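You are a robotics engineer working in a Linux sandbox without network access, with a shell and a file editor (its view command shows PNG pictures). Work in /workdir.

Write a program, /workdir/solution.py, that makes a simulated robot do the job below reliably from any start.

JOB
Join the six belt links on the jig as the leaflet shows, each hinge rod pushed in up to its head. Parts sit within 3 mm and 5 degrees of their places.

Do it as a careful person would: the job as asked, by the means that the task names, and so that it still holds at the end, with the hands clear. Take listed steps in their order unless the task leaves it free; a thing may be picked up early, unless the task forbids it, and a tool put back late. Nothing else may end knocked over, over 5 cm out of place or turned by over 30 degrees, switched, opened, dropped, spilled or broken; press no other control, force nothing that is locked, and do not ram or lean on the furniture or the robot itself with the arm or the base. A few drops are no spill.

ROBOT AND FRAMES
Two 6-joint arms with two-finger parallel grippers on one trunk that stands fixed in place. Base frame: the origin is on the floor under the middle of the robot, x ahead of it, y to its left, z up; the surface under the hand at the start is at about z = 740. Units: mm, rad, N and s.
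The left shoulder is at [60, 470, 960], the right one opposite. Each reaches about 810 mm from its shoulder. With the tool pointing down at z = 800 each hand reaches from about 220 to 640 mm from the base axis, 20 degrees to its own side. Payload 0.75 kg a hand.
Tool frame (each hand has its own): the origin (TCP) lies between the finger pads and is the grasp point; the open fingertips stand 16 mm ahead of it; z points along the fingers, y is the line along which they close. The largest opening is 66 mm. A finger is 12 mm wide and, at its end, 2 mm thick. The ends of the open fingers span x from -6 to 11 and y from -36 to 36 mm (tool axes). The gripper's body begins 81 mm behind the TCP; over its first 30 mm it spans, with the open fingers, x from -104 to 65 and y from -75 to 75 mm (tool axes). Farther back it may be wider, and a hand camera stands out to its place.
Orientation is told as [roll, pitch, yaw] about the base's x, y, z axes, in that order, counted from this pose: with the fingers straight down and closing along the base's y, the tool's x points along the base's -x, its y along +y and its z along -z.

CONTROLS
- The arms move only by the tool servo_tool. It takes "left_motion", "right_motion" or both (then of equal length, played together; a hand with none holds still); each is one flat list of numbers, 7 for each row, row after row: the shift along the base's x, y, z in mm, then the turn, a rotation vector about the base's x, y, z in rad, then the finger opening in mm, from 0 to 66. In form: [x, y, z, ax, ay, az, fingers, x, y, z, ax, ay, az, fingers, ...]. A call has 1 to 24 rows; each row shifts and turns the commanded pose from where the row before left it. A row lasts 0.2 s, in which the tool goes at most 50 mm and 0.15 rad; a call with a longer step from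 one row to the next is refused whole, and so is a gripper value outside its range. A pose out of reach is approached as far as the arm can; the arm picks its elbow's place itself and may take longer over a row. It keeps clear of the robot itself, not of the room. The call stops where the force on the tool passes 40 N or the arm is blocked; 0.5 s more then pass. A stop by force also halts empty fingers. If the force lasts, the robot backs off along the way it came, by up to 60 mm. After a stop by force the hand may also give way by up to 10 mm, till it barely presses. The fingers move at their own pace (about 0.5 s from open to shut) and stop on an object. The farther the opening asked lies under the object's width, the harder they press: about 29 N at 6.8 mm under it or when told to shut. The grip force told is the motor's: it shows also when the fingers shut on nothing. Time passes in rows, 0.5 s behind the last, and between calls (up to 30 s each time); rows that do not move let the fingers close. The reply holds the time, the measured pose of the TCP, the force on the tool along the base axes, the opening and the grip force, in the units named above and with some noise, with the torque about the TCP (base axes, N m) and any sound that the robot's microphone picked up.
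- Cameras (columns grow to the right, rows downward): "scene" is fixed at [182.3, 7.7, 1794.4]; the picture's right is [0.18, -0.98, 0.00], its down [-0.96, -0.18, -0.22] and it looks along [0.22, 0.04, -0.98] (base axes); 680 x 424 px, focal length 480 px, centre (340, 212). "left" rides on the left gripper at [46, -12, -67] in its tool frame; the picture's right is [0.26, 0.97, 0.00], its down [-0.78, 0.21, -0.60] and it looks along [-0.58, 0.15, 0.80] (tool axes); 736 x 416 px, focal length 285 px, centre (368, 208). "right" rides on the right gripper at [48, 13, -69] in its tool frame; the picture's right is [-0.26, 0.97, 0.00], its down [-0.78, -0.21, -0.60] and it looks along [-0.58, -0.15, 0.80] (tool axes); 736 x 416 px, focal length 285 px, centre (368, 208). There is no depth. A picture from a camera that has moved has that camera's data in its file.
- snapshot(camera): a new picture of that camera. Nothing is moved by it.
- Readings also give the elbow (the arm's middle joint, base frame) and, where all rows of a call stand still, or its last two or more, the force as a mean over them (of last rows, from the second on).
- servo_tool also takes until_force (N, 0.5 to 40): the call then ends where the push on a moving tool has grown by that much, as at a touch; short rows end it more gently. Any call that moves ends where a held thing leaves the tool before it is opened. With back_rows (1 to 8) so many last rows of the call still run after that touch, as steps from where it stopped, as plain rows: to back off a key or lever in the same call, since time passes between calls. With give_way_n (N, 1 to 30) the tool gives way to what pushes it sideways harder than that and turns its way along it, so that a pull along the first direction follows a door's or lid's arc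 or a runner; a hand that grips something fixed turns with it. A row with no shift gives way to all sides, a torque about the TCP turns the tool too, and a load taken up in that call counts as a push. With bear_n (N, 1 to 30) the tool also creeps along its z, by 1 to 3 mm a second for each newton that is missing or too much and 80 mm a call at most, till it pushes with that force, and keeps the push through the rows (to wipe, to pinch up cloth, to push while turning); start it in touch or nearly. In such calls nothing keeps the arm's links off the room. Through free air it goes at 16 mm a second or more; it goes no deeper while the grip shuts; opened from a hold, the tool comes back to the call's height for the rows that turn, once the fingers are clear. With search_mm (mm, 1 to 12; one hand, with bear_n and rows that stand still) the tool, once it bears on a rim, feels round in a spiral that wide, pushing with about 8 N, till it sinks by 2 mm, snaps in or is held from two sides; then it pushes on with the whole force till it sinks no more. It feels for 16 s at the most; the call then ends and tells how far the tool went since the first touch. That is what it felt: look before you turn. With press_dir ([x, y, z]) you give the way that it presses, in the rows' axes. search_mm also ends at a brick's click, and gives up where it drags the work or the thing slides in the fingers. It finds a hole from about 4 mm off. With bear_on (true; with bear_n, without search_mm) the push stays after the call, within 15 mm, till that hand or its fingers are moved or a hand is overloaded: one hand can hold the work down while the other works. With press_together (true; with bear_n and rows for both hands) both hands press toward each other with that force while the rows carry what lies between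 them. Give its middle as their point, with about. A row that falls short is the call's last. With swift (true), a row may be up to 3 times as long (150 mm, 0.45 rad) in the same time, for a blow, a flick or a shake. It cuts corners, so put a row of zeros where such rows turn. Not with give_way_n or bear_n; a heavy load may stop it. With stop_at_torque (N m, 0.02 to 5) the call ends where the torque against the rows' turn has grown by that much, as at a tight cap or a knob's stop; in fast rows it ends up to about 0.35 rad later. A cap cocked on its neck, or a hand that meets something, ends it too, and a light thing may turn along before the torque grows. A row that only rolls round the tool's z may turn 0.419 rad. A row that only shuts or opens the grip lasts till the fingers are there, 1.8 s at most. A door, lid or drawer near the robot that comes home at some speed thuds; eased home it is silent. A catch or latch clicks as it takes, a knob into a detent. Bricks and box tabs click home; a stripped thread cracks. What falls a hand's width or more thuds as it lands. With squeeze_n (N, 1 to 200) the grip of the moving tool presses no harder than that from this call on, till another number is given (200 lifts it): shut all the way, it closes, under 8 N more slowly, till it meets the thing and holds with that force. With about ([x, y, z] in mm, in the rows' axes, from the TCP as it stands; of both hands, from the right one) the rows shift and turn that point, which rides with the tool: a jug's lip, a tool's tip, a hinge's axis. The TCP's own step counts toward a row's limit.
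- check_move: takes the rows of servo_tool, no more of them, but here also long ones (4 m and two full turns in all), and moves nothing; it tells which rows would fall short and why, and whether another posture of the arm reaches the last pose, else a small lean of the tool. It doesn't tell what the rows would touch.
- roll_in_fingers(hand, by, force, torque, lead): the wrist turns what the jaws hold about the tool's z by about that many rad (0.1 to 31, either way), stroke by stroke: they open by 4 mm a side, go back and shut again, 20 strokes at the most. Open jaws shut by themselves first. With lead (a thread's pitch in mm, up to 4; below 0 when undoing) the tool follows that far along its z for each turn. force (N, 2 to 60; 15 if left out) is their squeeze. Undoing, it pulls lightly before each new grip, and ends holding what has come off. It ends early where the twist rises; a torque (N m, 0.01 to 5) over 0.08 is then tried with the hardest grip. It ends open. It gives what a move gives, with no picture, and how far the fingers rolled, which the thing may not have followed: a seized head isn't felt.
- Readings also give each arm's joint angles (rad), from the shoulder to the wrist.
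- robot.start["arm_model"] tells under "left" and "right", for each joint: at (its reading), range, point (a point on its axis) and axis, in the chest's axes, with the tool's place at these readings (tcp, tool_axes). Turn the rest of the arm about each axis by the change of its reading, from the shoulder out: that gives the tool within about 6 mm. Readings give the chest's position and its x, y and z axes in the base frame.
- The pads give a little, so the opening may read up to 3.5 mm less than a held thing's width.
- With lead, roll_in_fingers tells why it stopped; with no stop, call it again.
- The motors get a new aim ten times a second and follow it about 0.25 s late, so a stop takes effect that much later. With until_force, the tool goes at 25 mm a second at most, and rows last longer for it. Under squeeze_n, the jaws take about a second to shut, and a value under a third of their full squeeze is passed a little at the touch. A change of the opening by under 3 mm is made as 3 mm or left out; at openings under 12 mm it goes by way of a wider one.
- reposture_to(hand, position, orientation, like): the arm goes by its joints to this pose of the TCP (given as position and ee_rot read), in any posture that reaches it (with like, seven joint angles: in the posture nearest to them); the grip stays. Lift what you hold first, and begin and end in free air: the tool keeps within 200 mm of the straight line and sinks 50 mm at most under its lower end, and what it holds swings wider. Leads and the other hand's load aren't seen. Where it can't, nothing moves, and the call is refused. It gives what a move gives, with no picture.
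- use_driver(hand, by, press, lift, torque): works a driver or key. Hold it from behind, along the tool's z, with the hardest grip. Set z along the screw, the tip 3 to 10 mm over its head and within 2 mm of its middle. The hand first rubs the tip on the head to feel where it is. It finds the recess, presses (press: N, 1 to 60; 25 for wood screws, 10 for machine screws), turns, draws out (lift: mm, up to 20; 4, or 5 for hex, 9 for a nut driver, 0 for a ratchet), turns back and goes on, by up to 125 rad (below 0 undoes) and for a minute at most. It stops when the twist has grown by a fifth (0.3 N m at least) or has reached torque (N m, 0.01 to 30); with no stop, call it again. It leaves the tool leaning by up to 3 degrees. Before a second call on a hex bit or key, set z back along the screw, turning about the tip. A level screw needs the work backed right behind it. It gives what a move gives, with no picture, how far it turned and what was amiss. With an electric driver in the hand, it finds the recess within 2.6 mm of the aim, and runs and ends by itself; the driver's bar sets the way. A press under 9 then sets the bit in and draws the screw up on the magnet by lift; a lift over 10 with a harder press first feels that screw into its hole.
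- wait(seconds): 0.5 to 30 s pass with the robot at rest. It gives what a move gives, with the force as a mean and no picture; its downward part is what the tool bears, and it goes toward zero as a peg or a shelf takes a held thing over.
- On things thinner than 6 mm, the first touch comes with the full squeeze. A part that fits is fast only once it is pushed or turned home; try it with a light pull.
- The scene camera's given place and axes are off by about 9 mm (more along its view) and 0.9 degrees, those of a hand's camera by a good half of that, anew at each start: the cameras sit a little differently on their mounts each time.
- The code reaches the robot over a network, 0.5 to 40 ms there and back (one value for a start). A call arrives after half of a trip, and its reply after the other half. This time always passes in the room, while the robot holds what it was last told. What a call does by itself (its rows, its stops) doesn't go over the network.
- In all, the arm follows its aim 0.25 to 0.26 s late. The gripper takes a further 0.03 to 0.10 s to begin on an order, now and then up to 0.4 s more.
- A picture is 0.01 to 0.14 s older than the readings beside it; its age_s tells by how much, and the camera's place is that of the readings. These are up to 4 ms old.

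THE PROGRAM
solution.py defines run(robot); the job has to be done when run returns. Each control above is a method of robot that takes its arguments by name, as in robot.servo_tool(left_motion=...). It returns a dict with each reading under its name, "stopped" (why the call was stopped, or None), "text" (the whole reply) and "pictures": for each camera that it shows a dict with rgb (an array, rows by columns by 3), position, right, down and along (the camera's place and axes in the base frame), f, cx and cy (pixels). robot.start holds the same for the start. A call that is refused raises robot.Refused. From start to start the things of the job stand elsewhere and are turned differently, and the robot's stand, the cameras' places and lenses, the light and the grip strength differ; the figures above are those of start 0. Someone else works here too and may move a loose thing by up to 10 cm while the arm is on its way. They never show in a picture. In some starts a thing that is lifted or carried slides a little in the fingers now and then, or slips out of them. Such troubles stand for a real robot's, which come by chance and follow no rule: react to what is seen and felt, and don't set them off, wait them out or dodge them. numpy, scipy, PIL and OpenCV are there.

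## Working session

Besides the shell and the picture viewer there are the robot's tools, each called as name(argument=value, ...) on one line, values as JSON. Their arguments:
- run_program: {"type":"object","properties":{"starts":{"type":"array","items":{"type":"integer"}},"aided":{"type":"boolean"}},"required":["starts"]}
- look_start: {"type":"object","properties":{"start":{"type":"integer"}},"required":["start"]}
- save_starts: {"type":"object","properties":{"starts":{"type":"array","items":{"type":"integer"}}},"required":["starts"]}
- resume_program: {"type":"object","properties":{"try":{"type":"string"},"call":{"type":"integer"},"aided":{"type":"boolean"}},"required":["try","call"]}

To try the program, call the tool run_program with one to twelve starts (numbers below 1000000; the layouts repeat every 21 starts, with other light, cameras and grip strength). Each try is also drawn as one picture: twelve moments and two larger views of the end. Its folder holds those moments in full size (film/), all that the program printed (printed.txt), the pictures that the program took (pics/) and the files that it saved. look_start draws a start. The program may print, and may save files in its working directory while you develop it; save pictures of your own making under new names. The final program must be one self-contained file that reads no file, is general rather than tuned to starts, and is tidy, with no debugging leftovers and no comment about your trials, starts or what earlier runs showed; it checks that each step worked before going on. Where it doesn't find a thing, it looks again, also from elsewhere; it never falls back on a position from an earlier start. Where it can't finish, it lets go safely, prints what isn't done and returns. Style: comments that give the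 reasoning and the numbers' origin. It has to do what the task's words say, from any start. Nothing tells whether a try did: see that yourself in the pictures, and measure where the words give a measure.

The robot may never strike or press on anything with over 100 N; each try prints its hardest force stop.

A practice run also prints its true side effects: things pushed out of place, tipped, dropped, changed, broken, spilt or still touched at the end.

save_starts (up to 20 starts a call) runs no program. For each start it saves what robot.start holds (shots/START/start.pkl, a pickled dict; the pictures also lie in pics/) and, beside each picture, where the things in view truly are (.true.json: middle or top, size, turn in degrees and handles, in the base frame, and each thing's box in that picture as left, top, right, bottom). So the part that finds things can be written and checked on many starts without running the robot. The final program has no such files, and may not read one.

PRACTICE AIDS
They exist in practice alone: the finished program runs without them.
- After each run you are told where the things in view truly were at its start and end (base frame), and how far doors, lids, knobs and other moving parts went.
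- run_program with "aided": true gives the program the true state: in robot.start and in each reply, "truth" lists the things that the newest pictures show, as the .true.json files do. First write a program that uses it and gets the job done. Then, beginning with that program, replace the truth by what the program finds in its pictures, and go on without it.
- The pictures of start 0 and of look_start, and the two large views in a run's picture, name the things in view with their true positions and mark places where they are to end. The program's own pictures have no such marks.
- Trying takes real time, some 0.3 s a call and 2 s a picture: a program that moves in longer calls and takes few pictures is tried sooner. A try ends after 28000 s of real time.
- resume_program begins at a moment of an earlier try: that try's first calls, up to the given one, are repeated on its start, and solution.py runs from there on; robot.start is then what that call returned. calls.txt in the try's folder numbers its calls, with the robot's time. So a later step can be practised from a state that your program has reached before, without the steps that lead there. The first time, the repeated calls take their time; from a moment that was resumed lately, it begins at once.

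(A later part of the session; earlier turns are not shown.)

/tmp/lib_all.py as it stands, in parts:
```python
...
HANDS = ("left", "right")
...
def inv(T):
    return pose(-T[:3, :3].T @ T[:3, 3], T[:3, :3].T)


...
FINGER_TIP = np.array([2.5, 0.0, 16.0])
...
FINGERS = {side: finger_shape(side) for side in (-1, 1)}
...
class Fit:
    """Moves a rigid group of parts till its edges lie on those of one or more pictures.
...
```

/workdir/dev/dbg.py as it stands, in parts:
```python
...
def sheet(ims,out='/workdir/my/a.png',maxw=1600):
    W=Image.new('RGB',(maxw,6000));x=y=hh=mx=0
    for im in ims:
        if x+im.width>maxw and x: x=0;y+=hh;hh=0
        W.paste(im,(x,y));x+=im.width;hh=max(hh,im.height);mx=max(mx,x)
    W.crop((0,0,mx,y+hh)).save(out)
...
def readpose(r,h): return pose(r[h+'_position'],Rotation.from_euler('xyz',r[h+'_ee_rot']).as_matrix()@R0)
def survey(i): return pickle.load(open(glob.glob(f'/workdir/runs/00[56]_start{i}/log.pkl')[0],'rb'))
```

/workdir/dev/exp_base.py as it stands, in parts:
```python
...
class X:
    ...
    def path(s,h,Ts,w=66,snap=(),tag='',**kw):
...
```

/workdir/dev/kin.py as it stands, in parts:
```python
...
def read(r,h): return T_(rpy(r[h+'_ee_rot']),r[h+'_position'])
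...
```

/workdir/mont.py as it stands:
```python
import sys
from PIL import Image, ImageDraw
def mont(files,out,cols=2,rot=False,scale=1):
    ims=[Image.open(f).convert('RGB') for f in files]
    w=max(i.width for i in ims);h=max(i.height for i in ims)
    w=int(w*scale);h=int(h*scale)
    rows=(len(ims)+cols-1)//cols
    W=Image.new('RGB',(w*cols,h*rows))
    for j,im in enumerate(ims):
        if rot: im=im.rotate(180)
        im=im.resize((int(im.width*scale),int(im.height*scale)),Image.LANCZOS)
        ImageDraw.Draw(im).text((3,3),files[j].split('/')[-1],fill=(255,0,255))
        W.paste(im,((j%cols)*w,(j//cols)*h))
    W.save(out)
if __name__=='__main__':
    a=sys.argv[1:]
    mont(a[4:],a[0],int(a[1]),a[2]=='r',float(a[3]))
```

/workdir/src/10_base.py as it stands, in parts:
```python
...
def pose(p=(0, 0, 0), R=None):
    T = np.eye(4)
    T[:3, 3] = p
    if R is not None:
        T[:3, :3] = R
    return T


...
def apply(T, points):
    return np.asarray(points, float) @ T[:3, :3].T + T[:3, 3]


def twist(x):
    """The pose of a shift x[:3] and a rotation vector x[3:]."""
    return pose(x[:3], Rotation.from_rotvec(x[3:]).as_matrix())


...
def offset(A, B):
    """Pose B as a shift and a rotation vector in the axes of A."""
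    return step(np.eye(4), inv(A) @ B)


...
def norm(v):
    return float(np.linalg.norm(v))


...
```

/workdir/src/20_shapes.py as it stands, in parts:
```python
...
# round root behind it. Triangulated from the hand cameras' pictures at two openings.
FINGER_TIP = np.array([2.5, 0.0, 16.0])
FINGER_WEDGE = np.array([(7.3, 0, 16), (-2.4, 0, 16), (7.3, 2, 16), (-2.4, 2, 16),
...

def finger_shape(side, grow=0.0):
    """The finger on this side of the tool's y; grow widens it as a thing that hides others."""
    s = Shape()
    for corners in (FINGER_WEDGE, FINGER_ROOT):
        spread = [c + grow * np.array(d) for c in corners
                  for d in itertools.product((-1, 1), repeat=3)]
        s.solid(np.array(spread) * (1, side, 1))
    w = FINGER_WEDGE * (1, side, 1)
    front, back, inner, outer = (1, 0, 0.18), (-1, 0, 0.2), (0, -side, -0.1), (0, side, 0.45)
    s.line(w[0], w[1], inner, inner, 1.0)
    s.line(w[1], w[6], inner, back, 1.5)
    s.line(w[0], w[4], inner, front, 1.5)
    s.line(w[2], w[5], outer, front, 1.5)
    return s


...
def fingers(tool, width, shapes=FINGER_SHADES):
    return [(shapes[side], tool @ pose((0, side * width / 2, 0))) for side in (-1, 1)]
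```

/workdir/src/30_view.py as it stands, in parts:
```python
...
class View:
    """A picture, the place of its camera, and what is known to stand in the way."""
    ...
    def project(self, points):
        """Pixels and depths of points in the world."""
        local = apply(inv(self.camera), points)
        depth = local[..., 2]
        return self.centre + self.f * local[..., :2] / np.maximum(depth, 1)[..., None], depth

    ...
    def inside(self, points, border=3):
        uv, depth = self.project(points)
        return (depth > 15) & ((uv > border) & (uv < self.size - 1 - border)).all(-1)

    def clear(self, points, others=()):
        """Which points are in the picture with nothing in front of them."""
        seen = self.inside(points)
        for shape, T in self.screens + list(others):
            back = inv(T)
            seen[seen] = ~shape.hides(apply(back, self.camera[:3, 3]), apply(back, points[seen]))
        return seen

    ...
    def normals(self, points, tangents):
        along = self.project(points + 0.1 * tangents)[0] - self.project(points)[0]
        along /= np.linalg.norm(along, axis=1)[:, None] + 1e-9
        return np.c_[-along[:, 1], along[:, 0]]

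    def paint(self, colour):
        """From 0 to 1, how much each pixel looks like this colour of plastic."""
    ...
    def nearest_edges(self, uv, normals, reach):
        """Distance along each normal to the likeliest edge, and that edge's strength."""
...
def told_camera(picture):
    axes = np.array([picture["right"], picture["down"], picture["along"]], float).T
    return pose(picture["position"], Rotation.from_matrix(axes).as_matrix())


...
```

View /workdir/my/a.png

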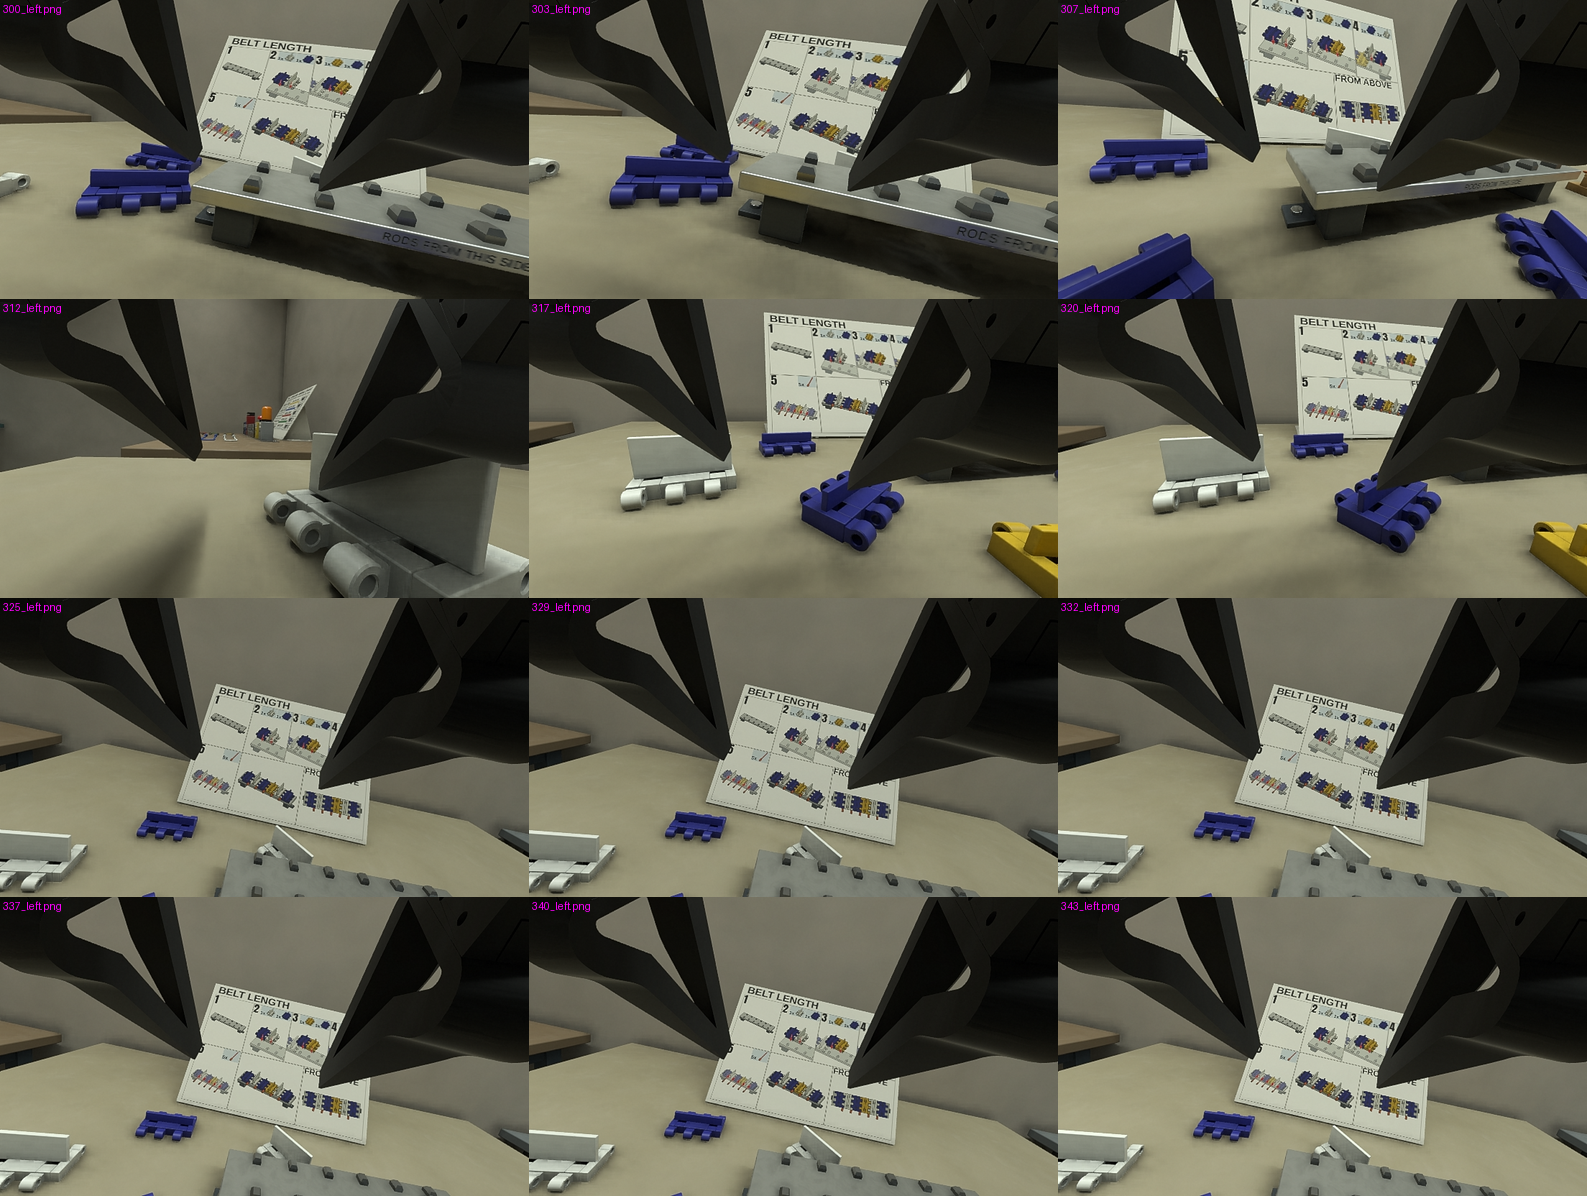

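```bash
cd /workdir; python mont.py my/a.png 2 r 1 runs/007_start0/pics/333_right.png runs/007_start0/pics/344_right.png runs/007_start0/pics/347_right.png runs/007_start0/pics/351_right.png
```

```text
(no output)
```

View /workdir/my/a.png

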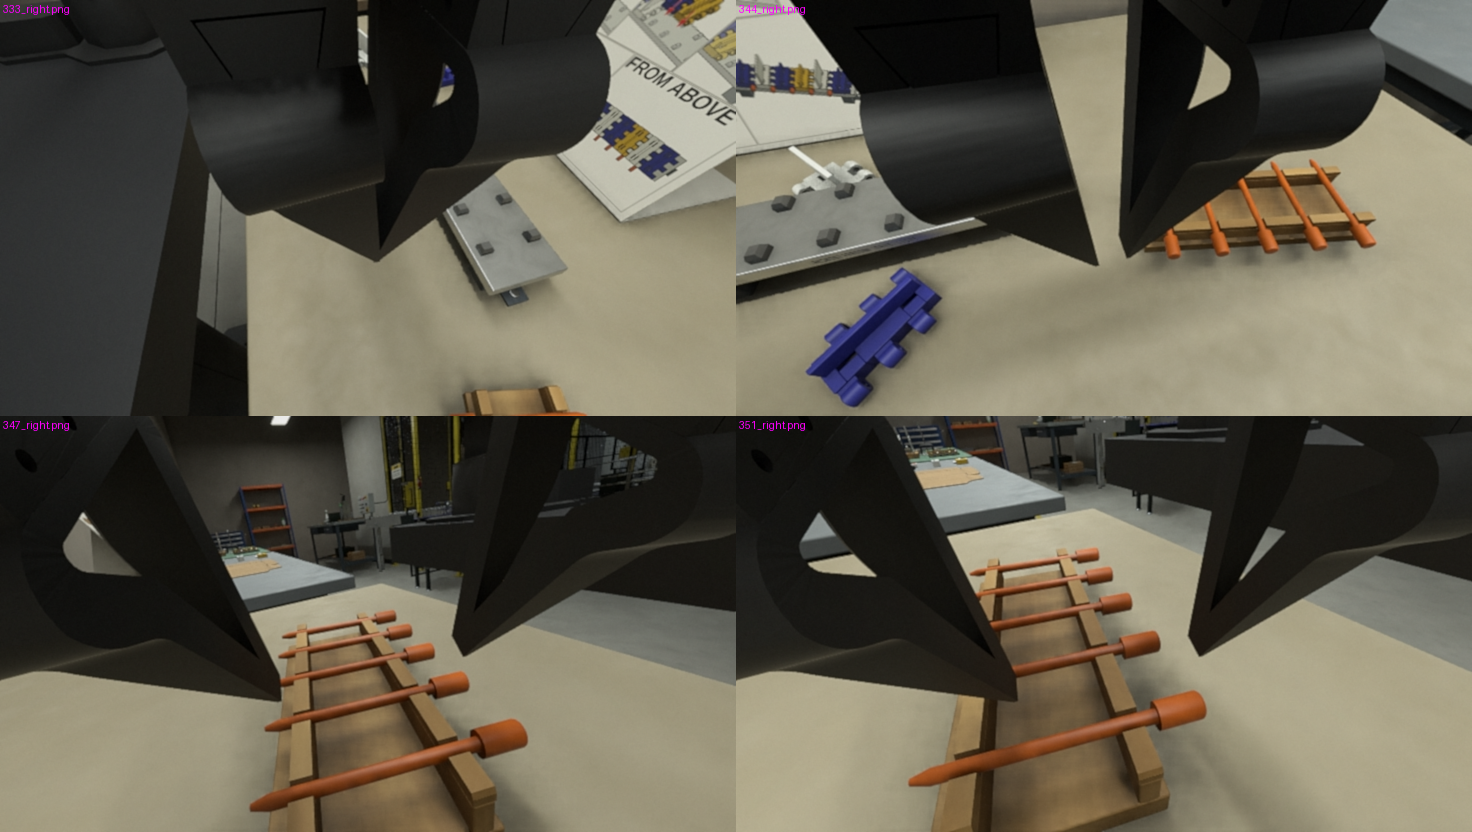

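```bash
cd /workdir; cat > dev/fing.py <<'E'
import sys; sys.path.insert(0,'dev')
from dbg import *
from scipy.optimize import least_squares
import scipy.sparse as sp
def lines(p):
    # tipfront x, tipback x, fi(x,y), bi(x,y), fo tip(y), fo(x,y), y0
    xa,xb,fx,fy,bx,by,oy0,ox,oy,y0,zt=p
    A=(xa,y0,zt);B=(xb,y0,zt)
    return np.array([(A,B),(B,(bx,by,-35)),(A,(fx,fy,-35)),((xa,oy0,zt),(ox,oy,-35))],float)
p=np.array([7.3,-2.4,16.5,5.2,-16,5.2,2,16.5,25,0,16])
data=[]
for i in range(20):
    L=survey(i)
    for h in HANDS:
        vs=[];ws=[]
        for r in (L[1],L[3]):
            pic=r['pictures'][h]; cam=inv(readpose(r,h))@told_camera(pic)
            vs.append(View(pic,cam)); ws.append(r[h+'_width'])
        piv=pose(FINGER_TIP,vs[0].camera[:3,:3])
        F=[Fit([v],fingers(np.eye(4),w,FINGERS),piv,(5,5,9,.01,.01,.01),search=2) for v,w in zip(vs,ws)]
        X=[offset(piv,f.move@piv) for f in F]
        if norm((X[0]-X[1])[:3])<2.5: data.append([i,h,vs,ws,piv,(X[0]+X[1])/2])
print(len(data))
for it,reach in enumerate((5,4,3,2,2)):
    obs=[]
    Ls=lines(p)
    for n,(i,h,vs,ws,piv,x) in enumerate(data):
        M=piv@twist(x)@inv(piv)
        for v,w in zip(vs,ws):
            for side in (-1,1):
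                for k in range(4):
                    t=np.linspace(.05,.95,8 if k==0 else 30)[:,None]
                    P=Ls[k,0]*(1-t)+Ls[k,1]*t; P=(P+(0,w/2,0))*(1,side,1); T=np.tile((Ls[k,1]-Ls[k,0])*(1,side,1),(len(P),1)); T/=norm(T[0])
                    P=apply(M,P);T=T@M[:3,:3].T
                    ok=v.inside(P,8)
                    # silhouette only: one side bright, one side dark
                    uv=v.project(P)[0]; N=v.normals(P,T); gap,st=v.nearest_edges(uv,N,reach)
                    ok&=st>4*v.faint
                    ok&=v.clear(P,fingers(M,w,FINGERS))|(k==1)
                    if k==1:
                        eye=apply(inv(M),v.camera[:3,3]); ok&=(eye[1]*side<w/2+4)
                    for a,b in zip(t[ok,0],(uv+N*gap[:,None])[ok]): obs.append((n,w,side,k,a,*b,v.f,*v.centre))
    O=np.array(obs); n=O[:,0].astype(int); k=O[:,3].astype(int)
    C=np.array([inv(d[2][0].camera) for d in data]); PV=np.array([d[4] for d in data])
    def res(z):
        Ls=lines(z[:11]); X=z[11:].reshape(-1,6)
        Ms=np.array([c@pv@twist(x)@inv(pv) for c,pv,x in zip(C,PV,X)])[n]
        e=[]
        for j in (0,1):
            P=Ls[k,j].copy(); P[:,1]=(P[:,1]+O[:,1]/2)*O[:,2]
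            c=np.einsum('nij,nj->ni',Ms[:,:3,:3],P)+Ms[:,:3,3]; e.append(O[:,8:10]+O[:,7:8]*c[:,:2]/c[:,2:])
        d=e[1]-e[0]; d/=np.linalg.norm(d,axis=1)[:,None]; q=O[:,5:7]-e[0]
        r=d[:,0]*q[:,1]-d[:,1]*q[:,0]
        return np.r_[r,(X/(3,3,8,.008,.008,.008)).ravel()*.7]
    S=sp.lil_matrix((len(O)+6*len(data),11+6*len(data)),dtype=int); S[:len(O),:11]=1
    for j in range(6): S[np.arange(len(O)),11+6*n+j]=1
    S[len(O):,11:]=sp.eye(6*len(data))
    s=least_squares(res,np.r_[p,np.ravel([d[5] for d in data])],jac_sparsity=S,loss='soft_l1',f_scale=.5,x_scale='jac',max_nfev=40)
    p=s.x[:11]; X=s.x[11:].reshape(-1,6)
    for d,x in zip(data,X): d[5]=x
    r=s.fun[:len(O)]
    print(p,[ (int((k==j).sum()),round(float(np.median(abs(r[k==j]))),2)) for j in range(4)],X.mean(0)*(1,1,1,57,57,57),X.std(0)*(1,1,1,57,57,57))
E
time python dev/fing.py
```

```text
35
[  9.25  -1.05  18.7    5.61 -19.84   5.22   0.89  18.98  25.12  -0.05  16.89] [(1079, 0.12), (2485, 0.12), (1182, 0.84), (3682, 0.19)] [ 0.95 -0.13 -1.09  0.05 -0.02 -0.06] [2.47 2.71 7.33 0.37 0.33 0.32]
[  9.48  -0.84  18.85   5.68 -19.71   5.2    0.84  19.13  25.21  -0.03  16.81] [(1080, 0.12), (3686, 0.12), (1190, 0.88), (3674, 0.21)] [ 0.95 -0.03 -0.88  0.07 -0.02 -0.06] [2.47 2.7  7.31 0.37 0.35 0.32]
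[  9.46  -0.73  18.93   5.69 -19.56   5.19   1.14  19.28  25.05  -0.03  16.75] [(1078, 0.12), (3682, 0.11), (1066, 0.59), (3659, 0.18)] [ 0.95  0.02 -0.77  0.07 -0.02 -0.06] [2.48 2.71 7.31 0.37 0.34 0.32]
[  9.67  -0.36  19.28   5.67 -19.11   5.17   1.55  19.68  24.79  -0.03  16.51] [(1075, 0.12), (3664, 0.11), (862, 0.24), (3567, 0.14)] [ 0.94  0.18 -0.37  0.06 -0.02 -0.06] [2.48 2.73 7.31 0.36 0.34 0.32]
[  9.62  -0.34  19.3    5.67 -19.1    5.17   1.68  19.71  24.74  -0.03  16.5 ] [(1077, 0.11), (3664, 0.11), (822, 0.22), (3584, 0.13)] [ 0.94  0.18 -0.36  0.06 -0.02 -0.06] [2.48 2.74 7.31 0.36 0.34 0.32]
real	0m25.678s
user	0m22.244s
sys	0m3.226s
```

```bash
cd /workdir; python - <<'E'
import re
s=open('src/20_shapes.py').read()
a=s.index('FINGER_TIP = '); b=s.index('def finger_shape')
s=s[:a]+'''FINGER_TIP = np.array([4.7, 0.0, 16.0])
FINGER_WEDGE = np.array([(9.6, 0, 16), (-0.3, 0, 16), (9.6, 1.7, 16), (-0.3, 1.7, 16),
                         (19.3, 5.7, -35.5), (19.7, 24.8, -35.5),
                         (-19.1, 5.2, -35.5), (-19.1, 24.8, -35.5)])
FINGER_ROOT = np.array([(x, y, z) for x, z in ((19, -35), (26, -43), (27, -52), (21, -59),
                                               (11, -81), (-30, -81), (-19, -35))
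                        for y in (-0.11 * (z - 16), 28)])


'''+s[b:]
open('src/20_shapes.py','w').write(s)
E
cat > dev/t.py <<'E'
import sys; sys.path.insert(0,'dev')
from dbg import *
ims=[]
for i in (1,2,5,9,10,12,16,17,18):
    im=Image.fromarray(survey(i)[2]['pictures']['scene']['rgb']).crop((60,0,590,330)); ImageDraw.Draw(im).text((2,2),str(i),fill='magenta'); ims.append(im)
sheet(ims)
E
python dev/t.py
```

```text
(no output)
```

View /workdir/my/a.png

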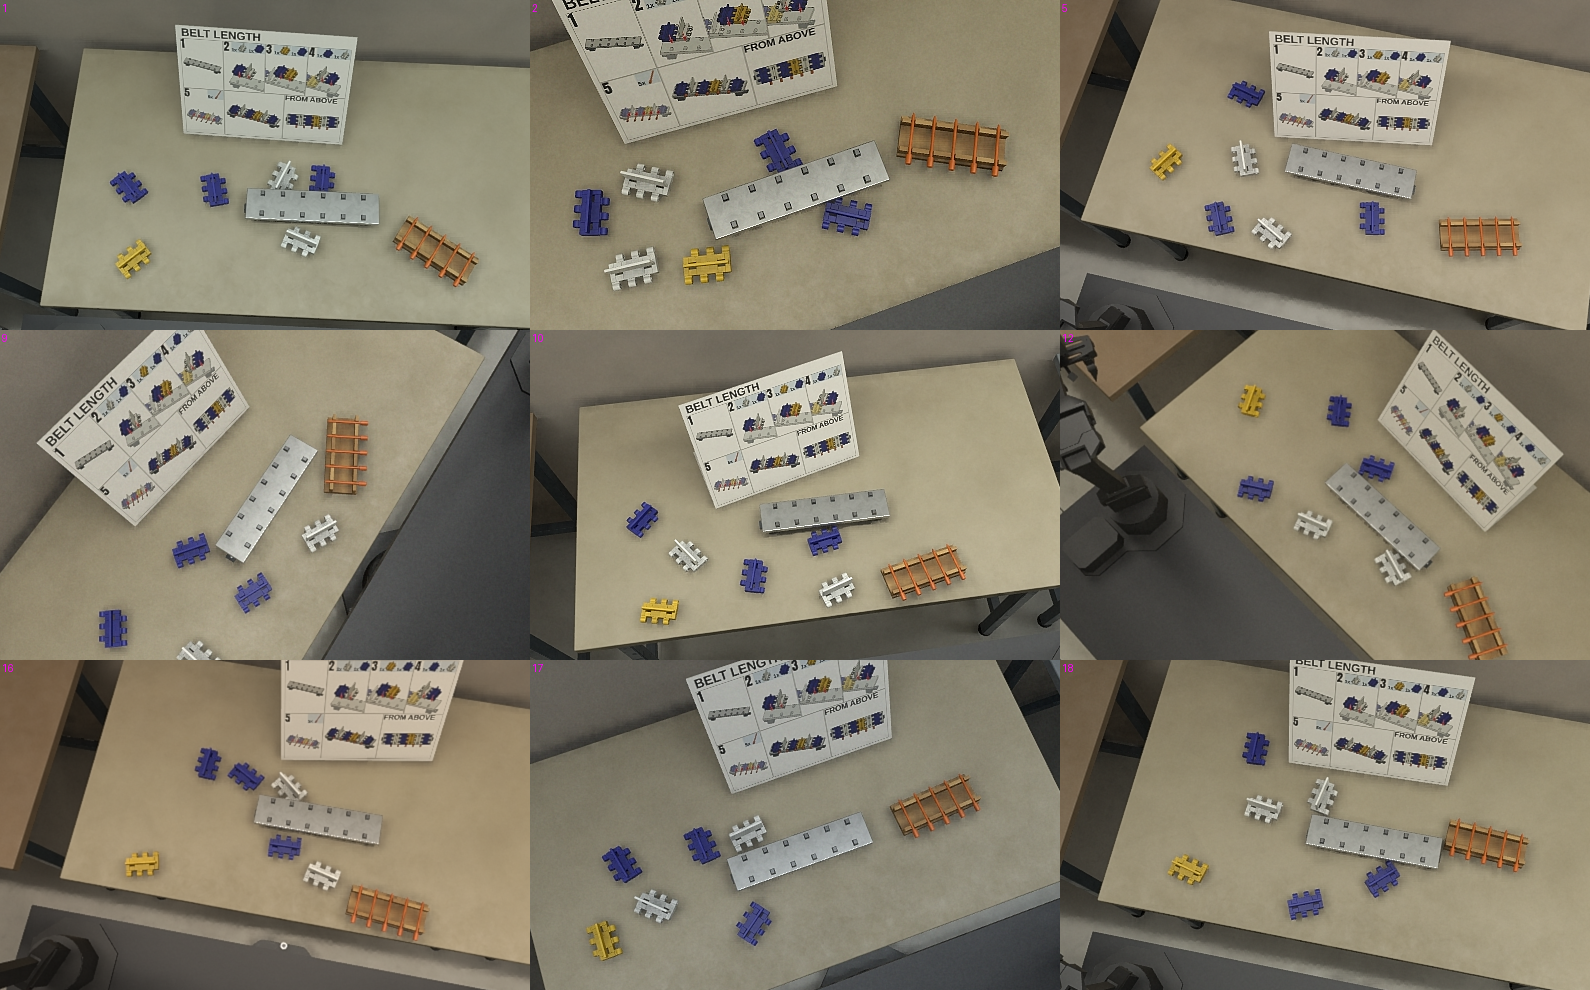

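```bash
cd /workdir; cat > dev/t.py <<'E'
import sys; sys.path.insert(0,'dev')
from dbg import *
import json
for i in range(20):
    seen={}
    for f in glob.glob(f'shots/{i}/pics/*.true.json'):
        for t in json.load(open(f))['things']: seen[t['name']]=t
    for r in survey(i):
        tr=r.get('truth') or []
        if isinstance(tr,dict): tr=tr.get('things',[])
        for t in tr: seen[t['name']]=t
    for n,t in seen.items():
        if 'link' not in n and 'rod' not in n and 'leaf' in n: print(i,n,t['centre'],t['size'],t['yaw'],t['tilt'],t['foot_top_z'])
print(type(survey(0)[2]['truth']))
ims=[]
for i in (1,9,16,17):
    v=View(survey(i)[2]['pictures']['scene'])
    a=np.dstack([np.maximum(v.paint('orange'),v.paint('yellow')*.9),np.maximum(v.paint('yellow'),v.paint('white')*.8),np.maximum(v.paint('blue'),v.paint('white')*.5)])
    ims.append(Image.fromarray((a*255).astype('u1')))
sheet(ims,maxw=1400)
E
python dev/t.py
```

```text
2 leaflet [715.0, 70.0, 873.0] [420.0, 193.0, 265.0] -93.0 0 [740.0, 1005.0]
4 leaflet [701.0, 36.0, 873.0] [420.0, 193.0, 265.0] -89.0 0 [740.0, 1005.0]
6 leaflet [758.0, 17.0, 873.0] [420.0, 193.0, 265.0] -76.0 0 [740.0, 1005.0]
8 leaflet [661.0, -24.0, 873.0] [420.0, 193.0, 265.0] -103.0 0 [740.0, 1005.0]
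11 leaflet [709.0, -45.0, 873.0] [420.0, 193.0, 265.0] -96.0 0 [740.0, 1005.0]
14 leaflet [740.0, 117.0, 873.0] [420.0, 193.0, 265.0] -92.0 0 [740.0, 1005.0]
17 leaflet [777.0, 7.0, 873.0] [420.0, 193.0, 265.0] -90.0 0 [740.0, 1005.0]
<class 'list'>
```

View /workdir/my/a.png

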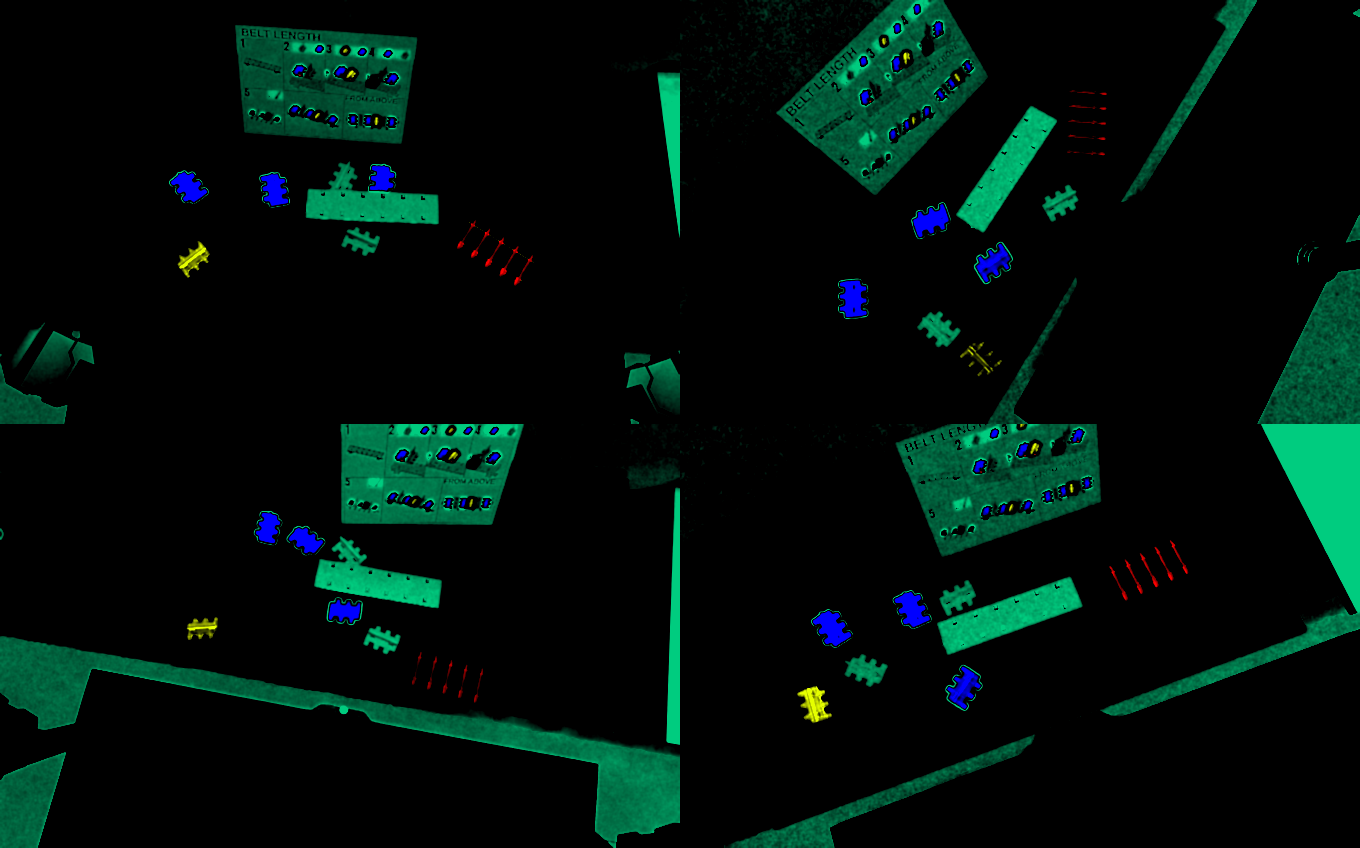

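```bash
cd /workdir; cat > dev/t.py <<'E'
import sys; sys.path.insert(0,'dev')
from dbg import *
for i in range(0,20):
    r=survey(i)[2]; v=View(r['pictures']['scene'])
    R,G,B=np.log(cv2.GaussianBlur(v.rgb,(0,0),.8)+8).transpose(2,0,1)
    br=G>np.percentile(G,55); r0,b0,g0=np.median((R-G)[br]),np.median((B-G)[br]),np.median(G[br])
    red,blue,lum=R-G-r0,B-G-b0,G-g0
    out=f'{i:2d} tab {r0:.2f} {b0:.2f} {g0:.2f}|'
    done=set()
    for t in r['truth']:
        c=t['name'].split()[0]
        if c in done or c=='leaflet': continue
        done.add(c)
        uv=v.project(np.array(t['centre']))[0].astype(int); w=14 if c!='notched' else 18
        sl=np.s_[max(uv[1]-w,0):uv[1]+w,max(uv[0]-w,0):uv[0]+w]
        a=np.c_[red[sl].ravel(),blue[sl].ravel(),lum[sl].ravel()]
        key={'blue':a[:,1],'white':a[:,1],'yellow':-a[:,1],'hinge':a[:,0],'notched':-abs(a[:,0]-.2)}[c]
        q=95 if c=='hinge' else 65
        m=np.median(a[key>np.percentile(key,q)],0)
        out+=f' {c[0]} {m[0]:5.2f} {m[1]:5.2f} {m[2]:5.2f}|'
    print(' '.join(sorted(out.split('|'))))
E
python dev/t.py
```

```text
  0 tab 0.04 -0.16 5.07  b -0.07  0.86 -0.92  h  0.45 -0.35 -0.37  w -0.05  0.11  0.20  y  0.11 -0.60  0.05
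  1 tab 0.01 -0.16 5.08  b -0.07  0.80 -0.88  h  0.41 -0.37 -0.42  w -0.05  0.11  0.09  y  0.11 -0.64  0.04
  2 tab 0.05 -0.19 5.03  b -0.06  0.68 -0.71  h  0.50 -0.52 -0.48  w -0.05  0.12  0.15  y  0.11 -0.60 -0.02
  3 tab 0.07 -0.16 5.20  b -0.07  0.82 -0.90  h  0.39 -0.30 -0.39  w -0.05  0.11  0.15  y  0.11 -0.59  0.02
  4 tab 0.13 -0.24 4.97  b -0.05  0.61 -0.58  h  0.34 -0.27 -0.40  w -0.04  0.08  0.07  y  0.10 -0.54  0.04
  5 tab 0.07 -0.17 5.08  b -0.07  0.71 -0.73  h  0.44 -0.36 -0.48  w -0.05  0.12  0.23  y  0.13 -0.79 -0.09
  6 tab 0.08 -0.24 5.04  b -0.07  0.71 -0.74  h  0.42 -0.35 -0.39  w -0.05  0.12  0.03  y  0.13 -0.93 -0.03
  7 tab 0.06 -0.15 4.97  b -0.07  0.82 -0.95  h  0.44 -0.32 -0.40  w -0.05  0.11  0.14  y  0.11 -0.62  0.01
  8 tab 0.04 -0.18 5.00  b -0.07  0.72 -0.77  h  0.41 -0.34 -0.39  w -0.05  0.11  0.22  y  0.11 -0.63  0.07Traceback (most recent call last):
  File "/workdir/dev/t.py", line 17, in <module>
    key={'blue':a[:,1],'white':a[:,1],'yellow':-a[:,1],'hinge':a[:,0],'notched':-abs(a[:,0]-.2)}[c]
        ~~~~~~~~~~~~~~~~~~~~~~~~~~~~~~~~~~~~~~~~~~~~~~~~~~~~~~~~~~~~~~~~~~~~~~~~~~~~~~~~~~~~~~~~^^^
KeyError: 'spares'
```

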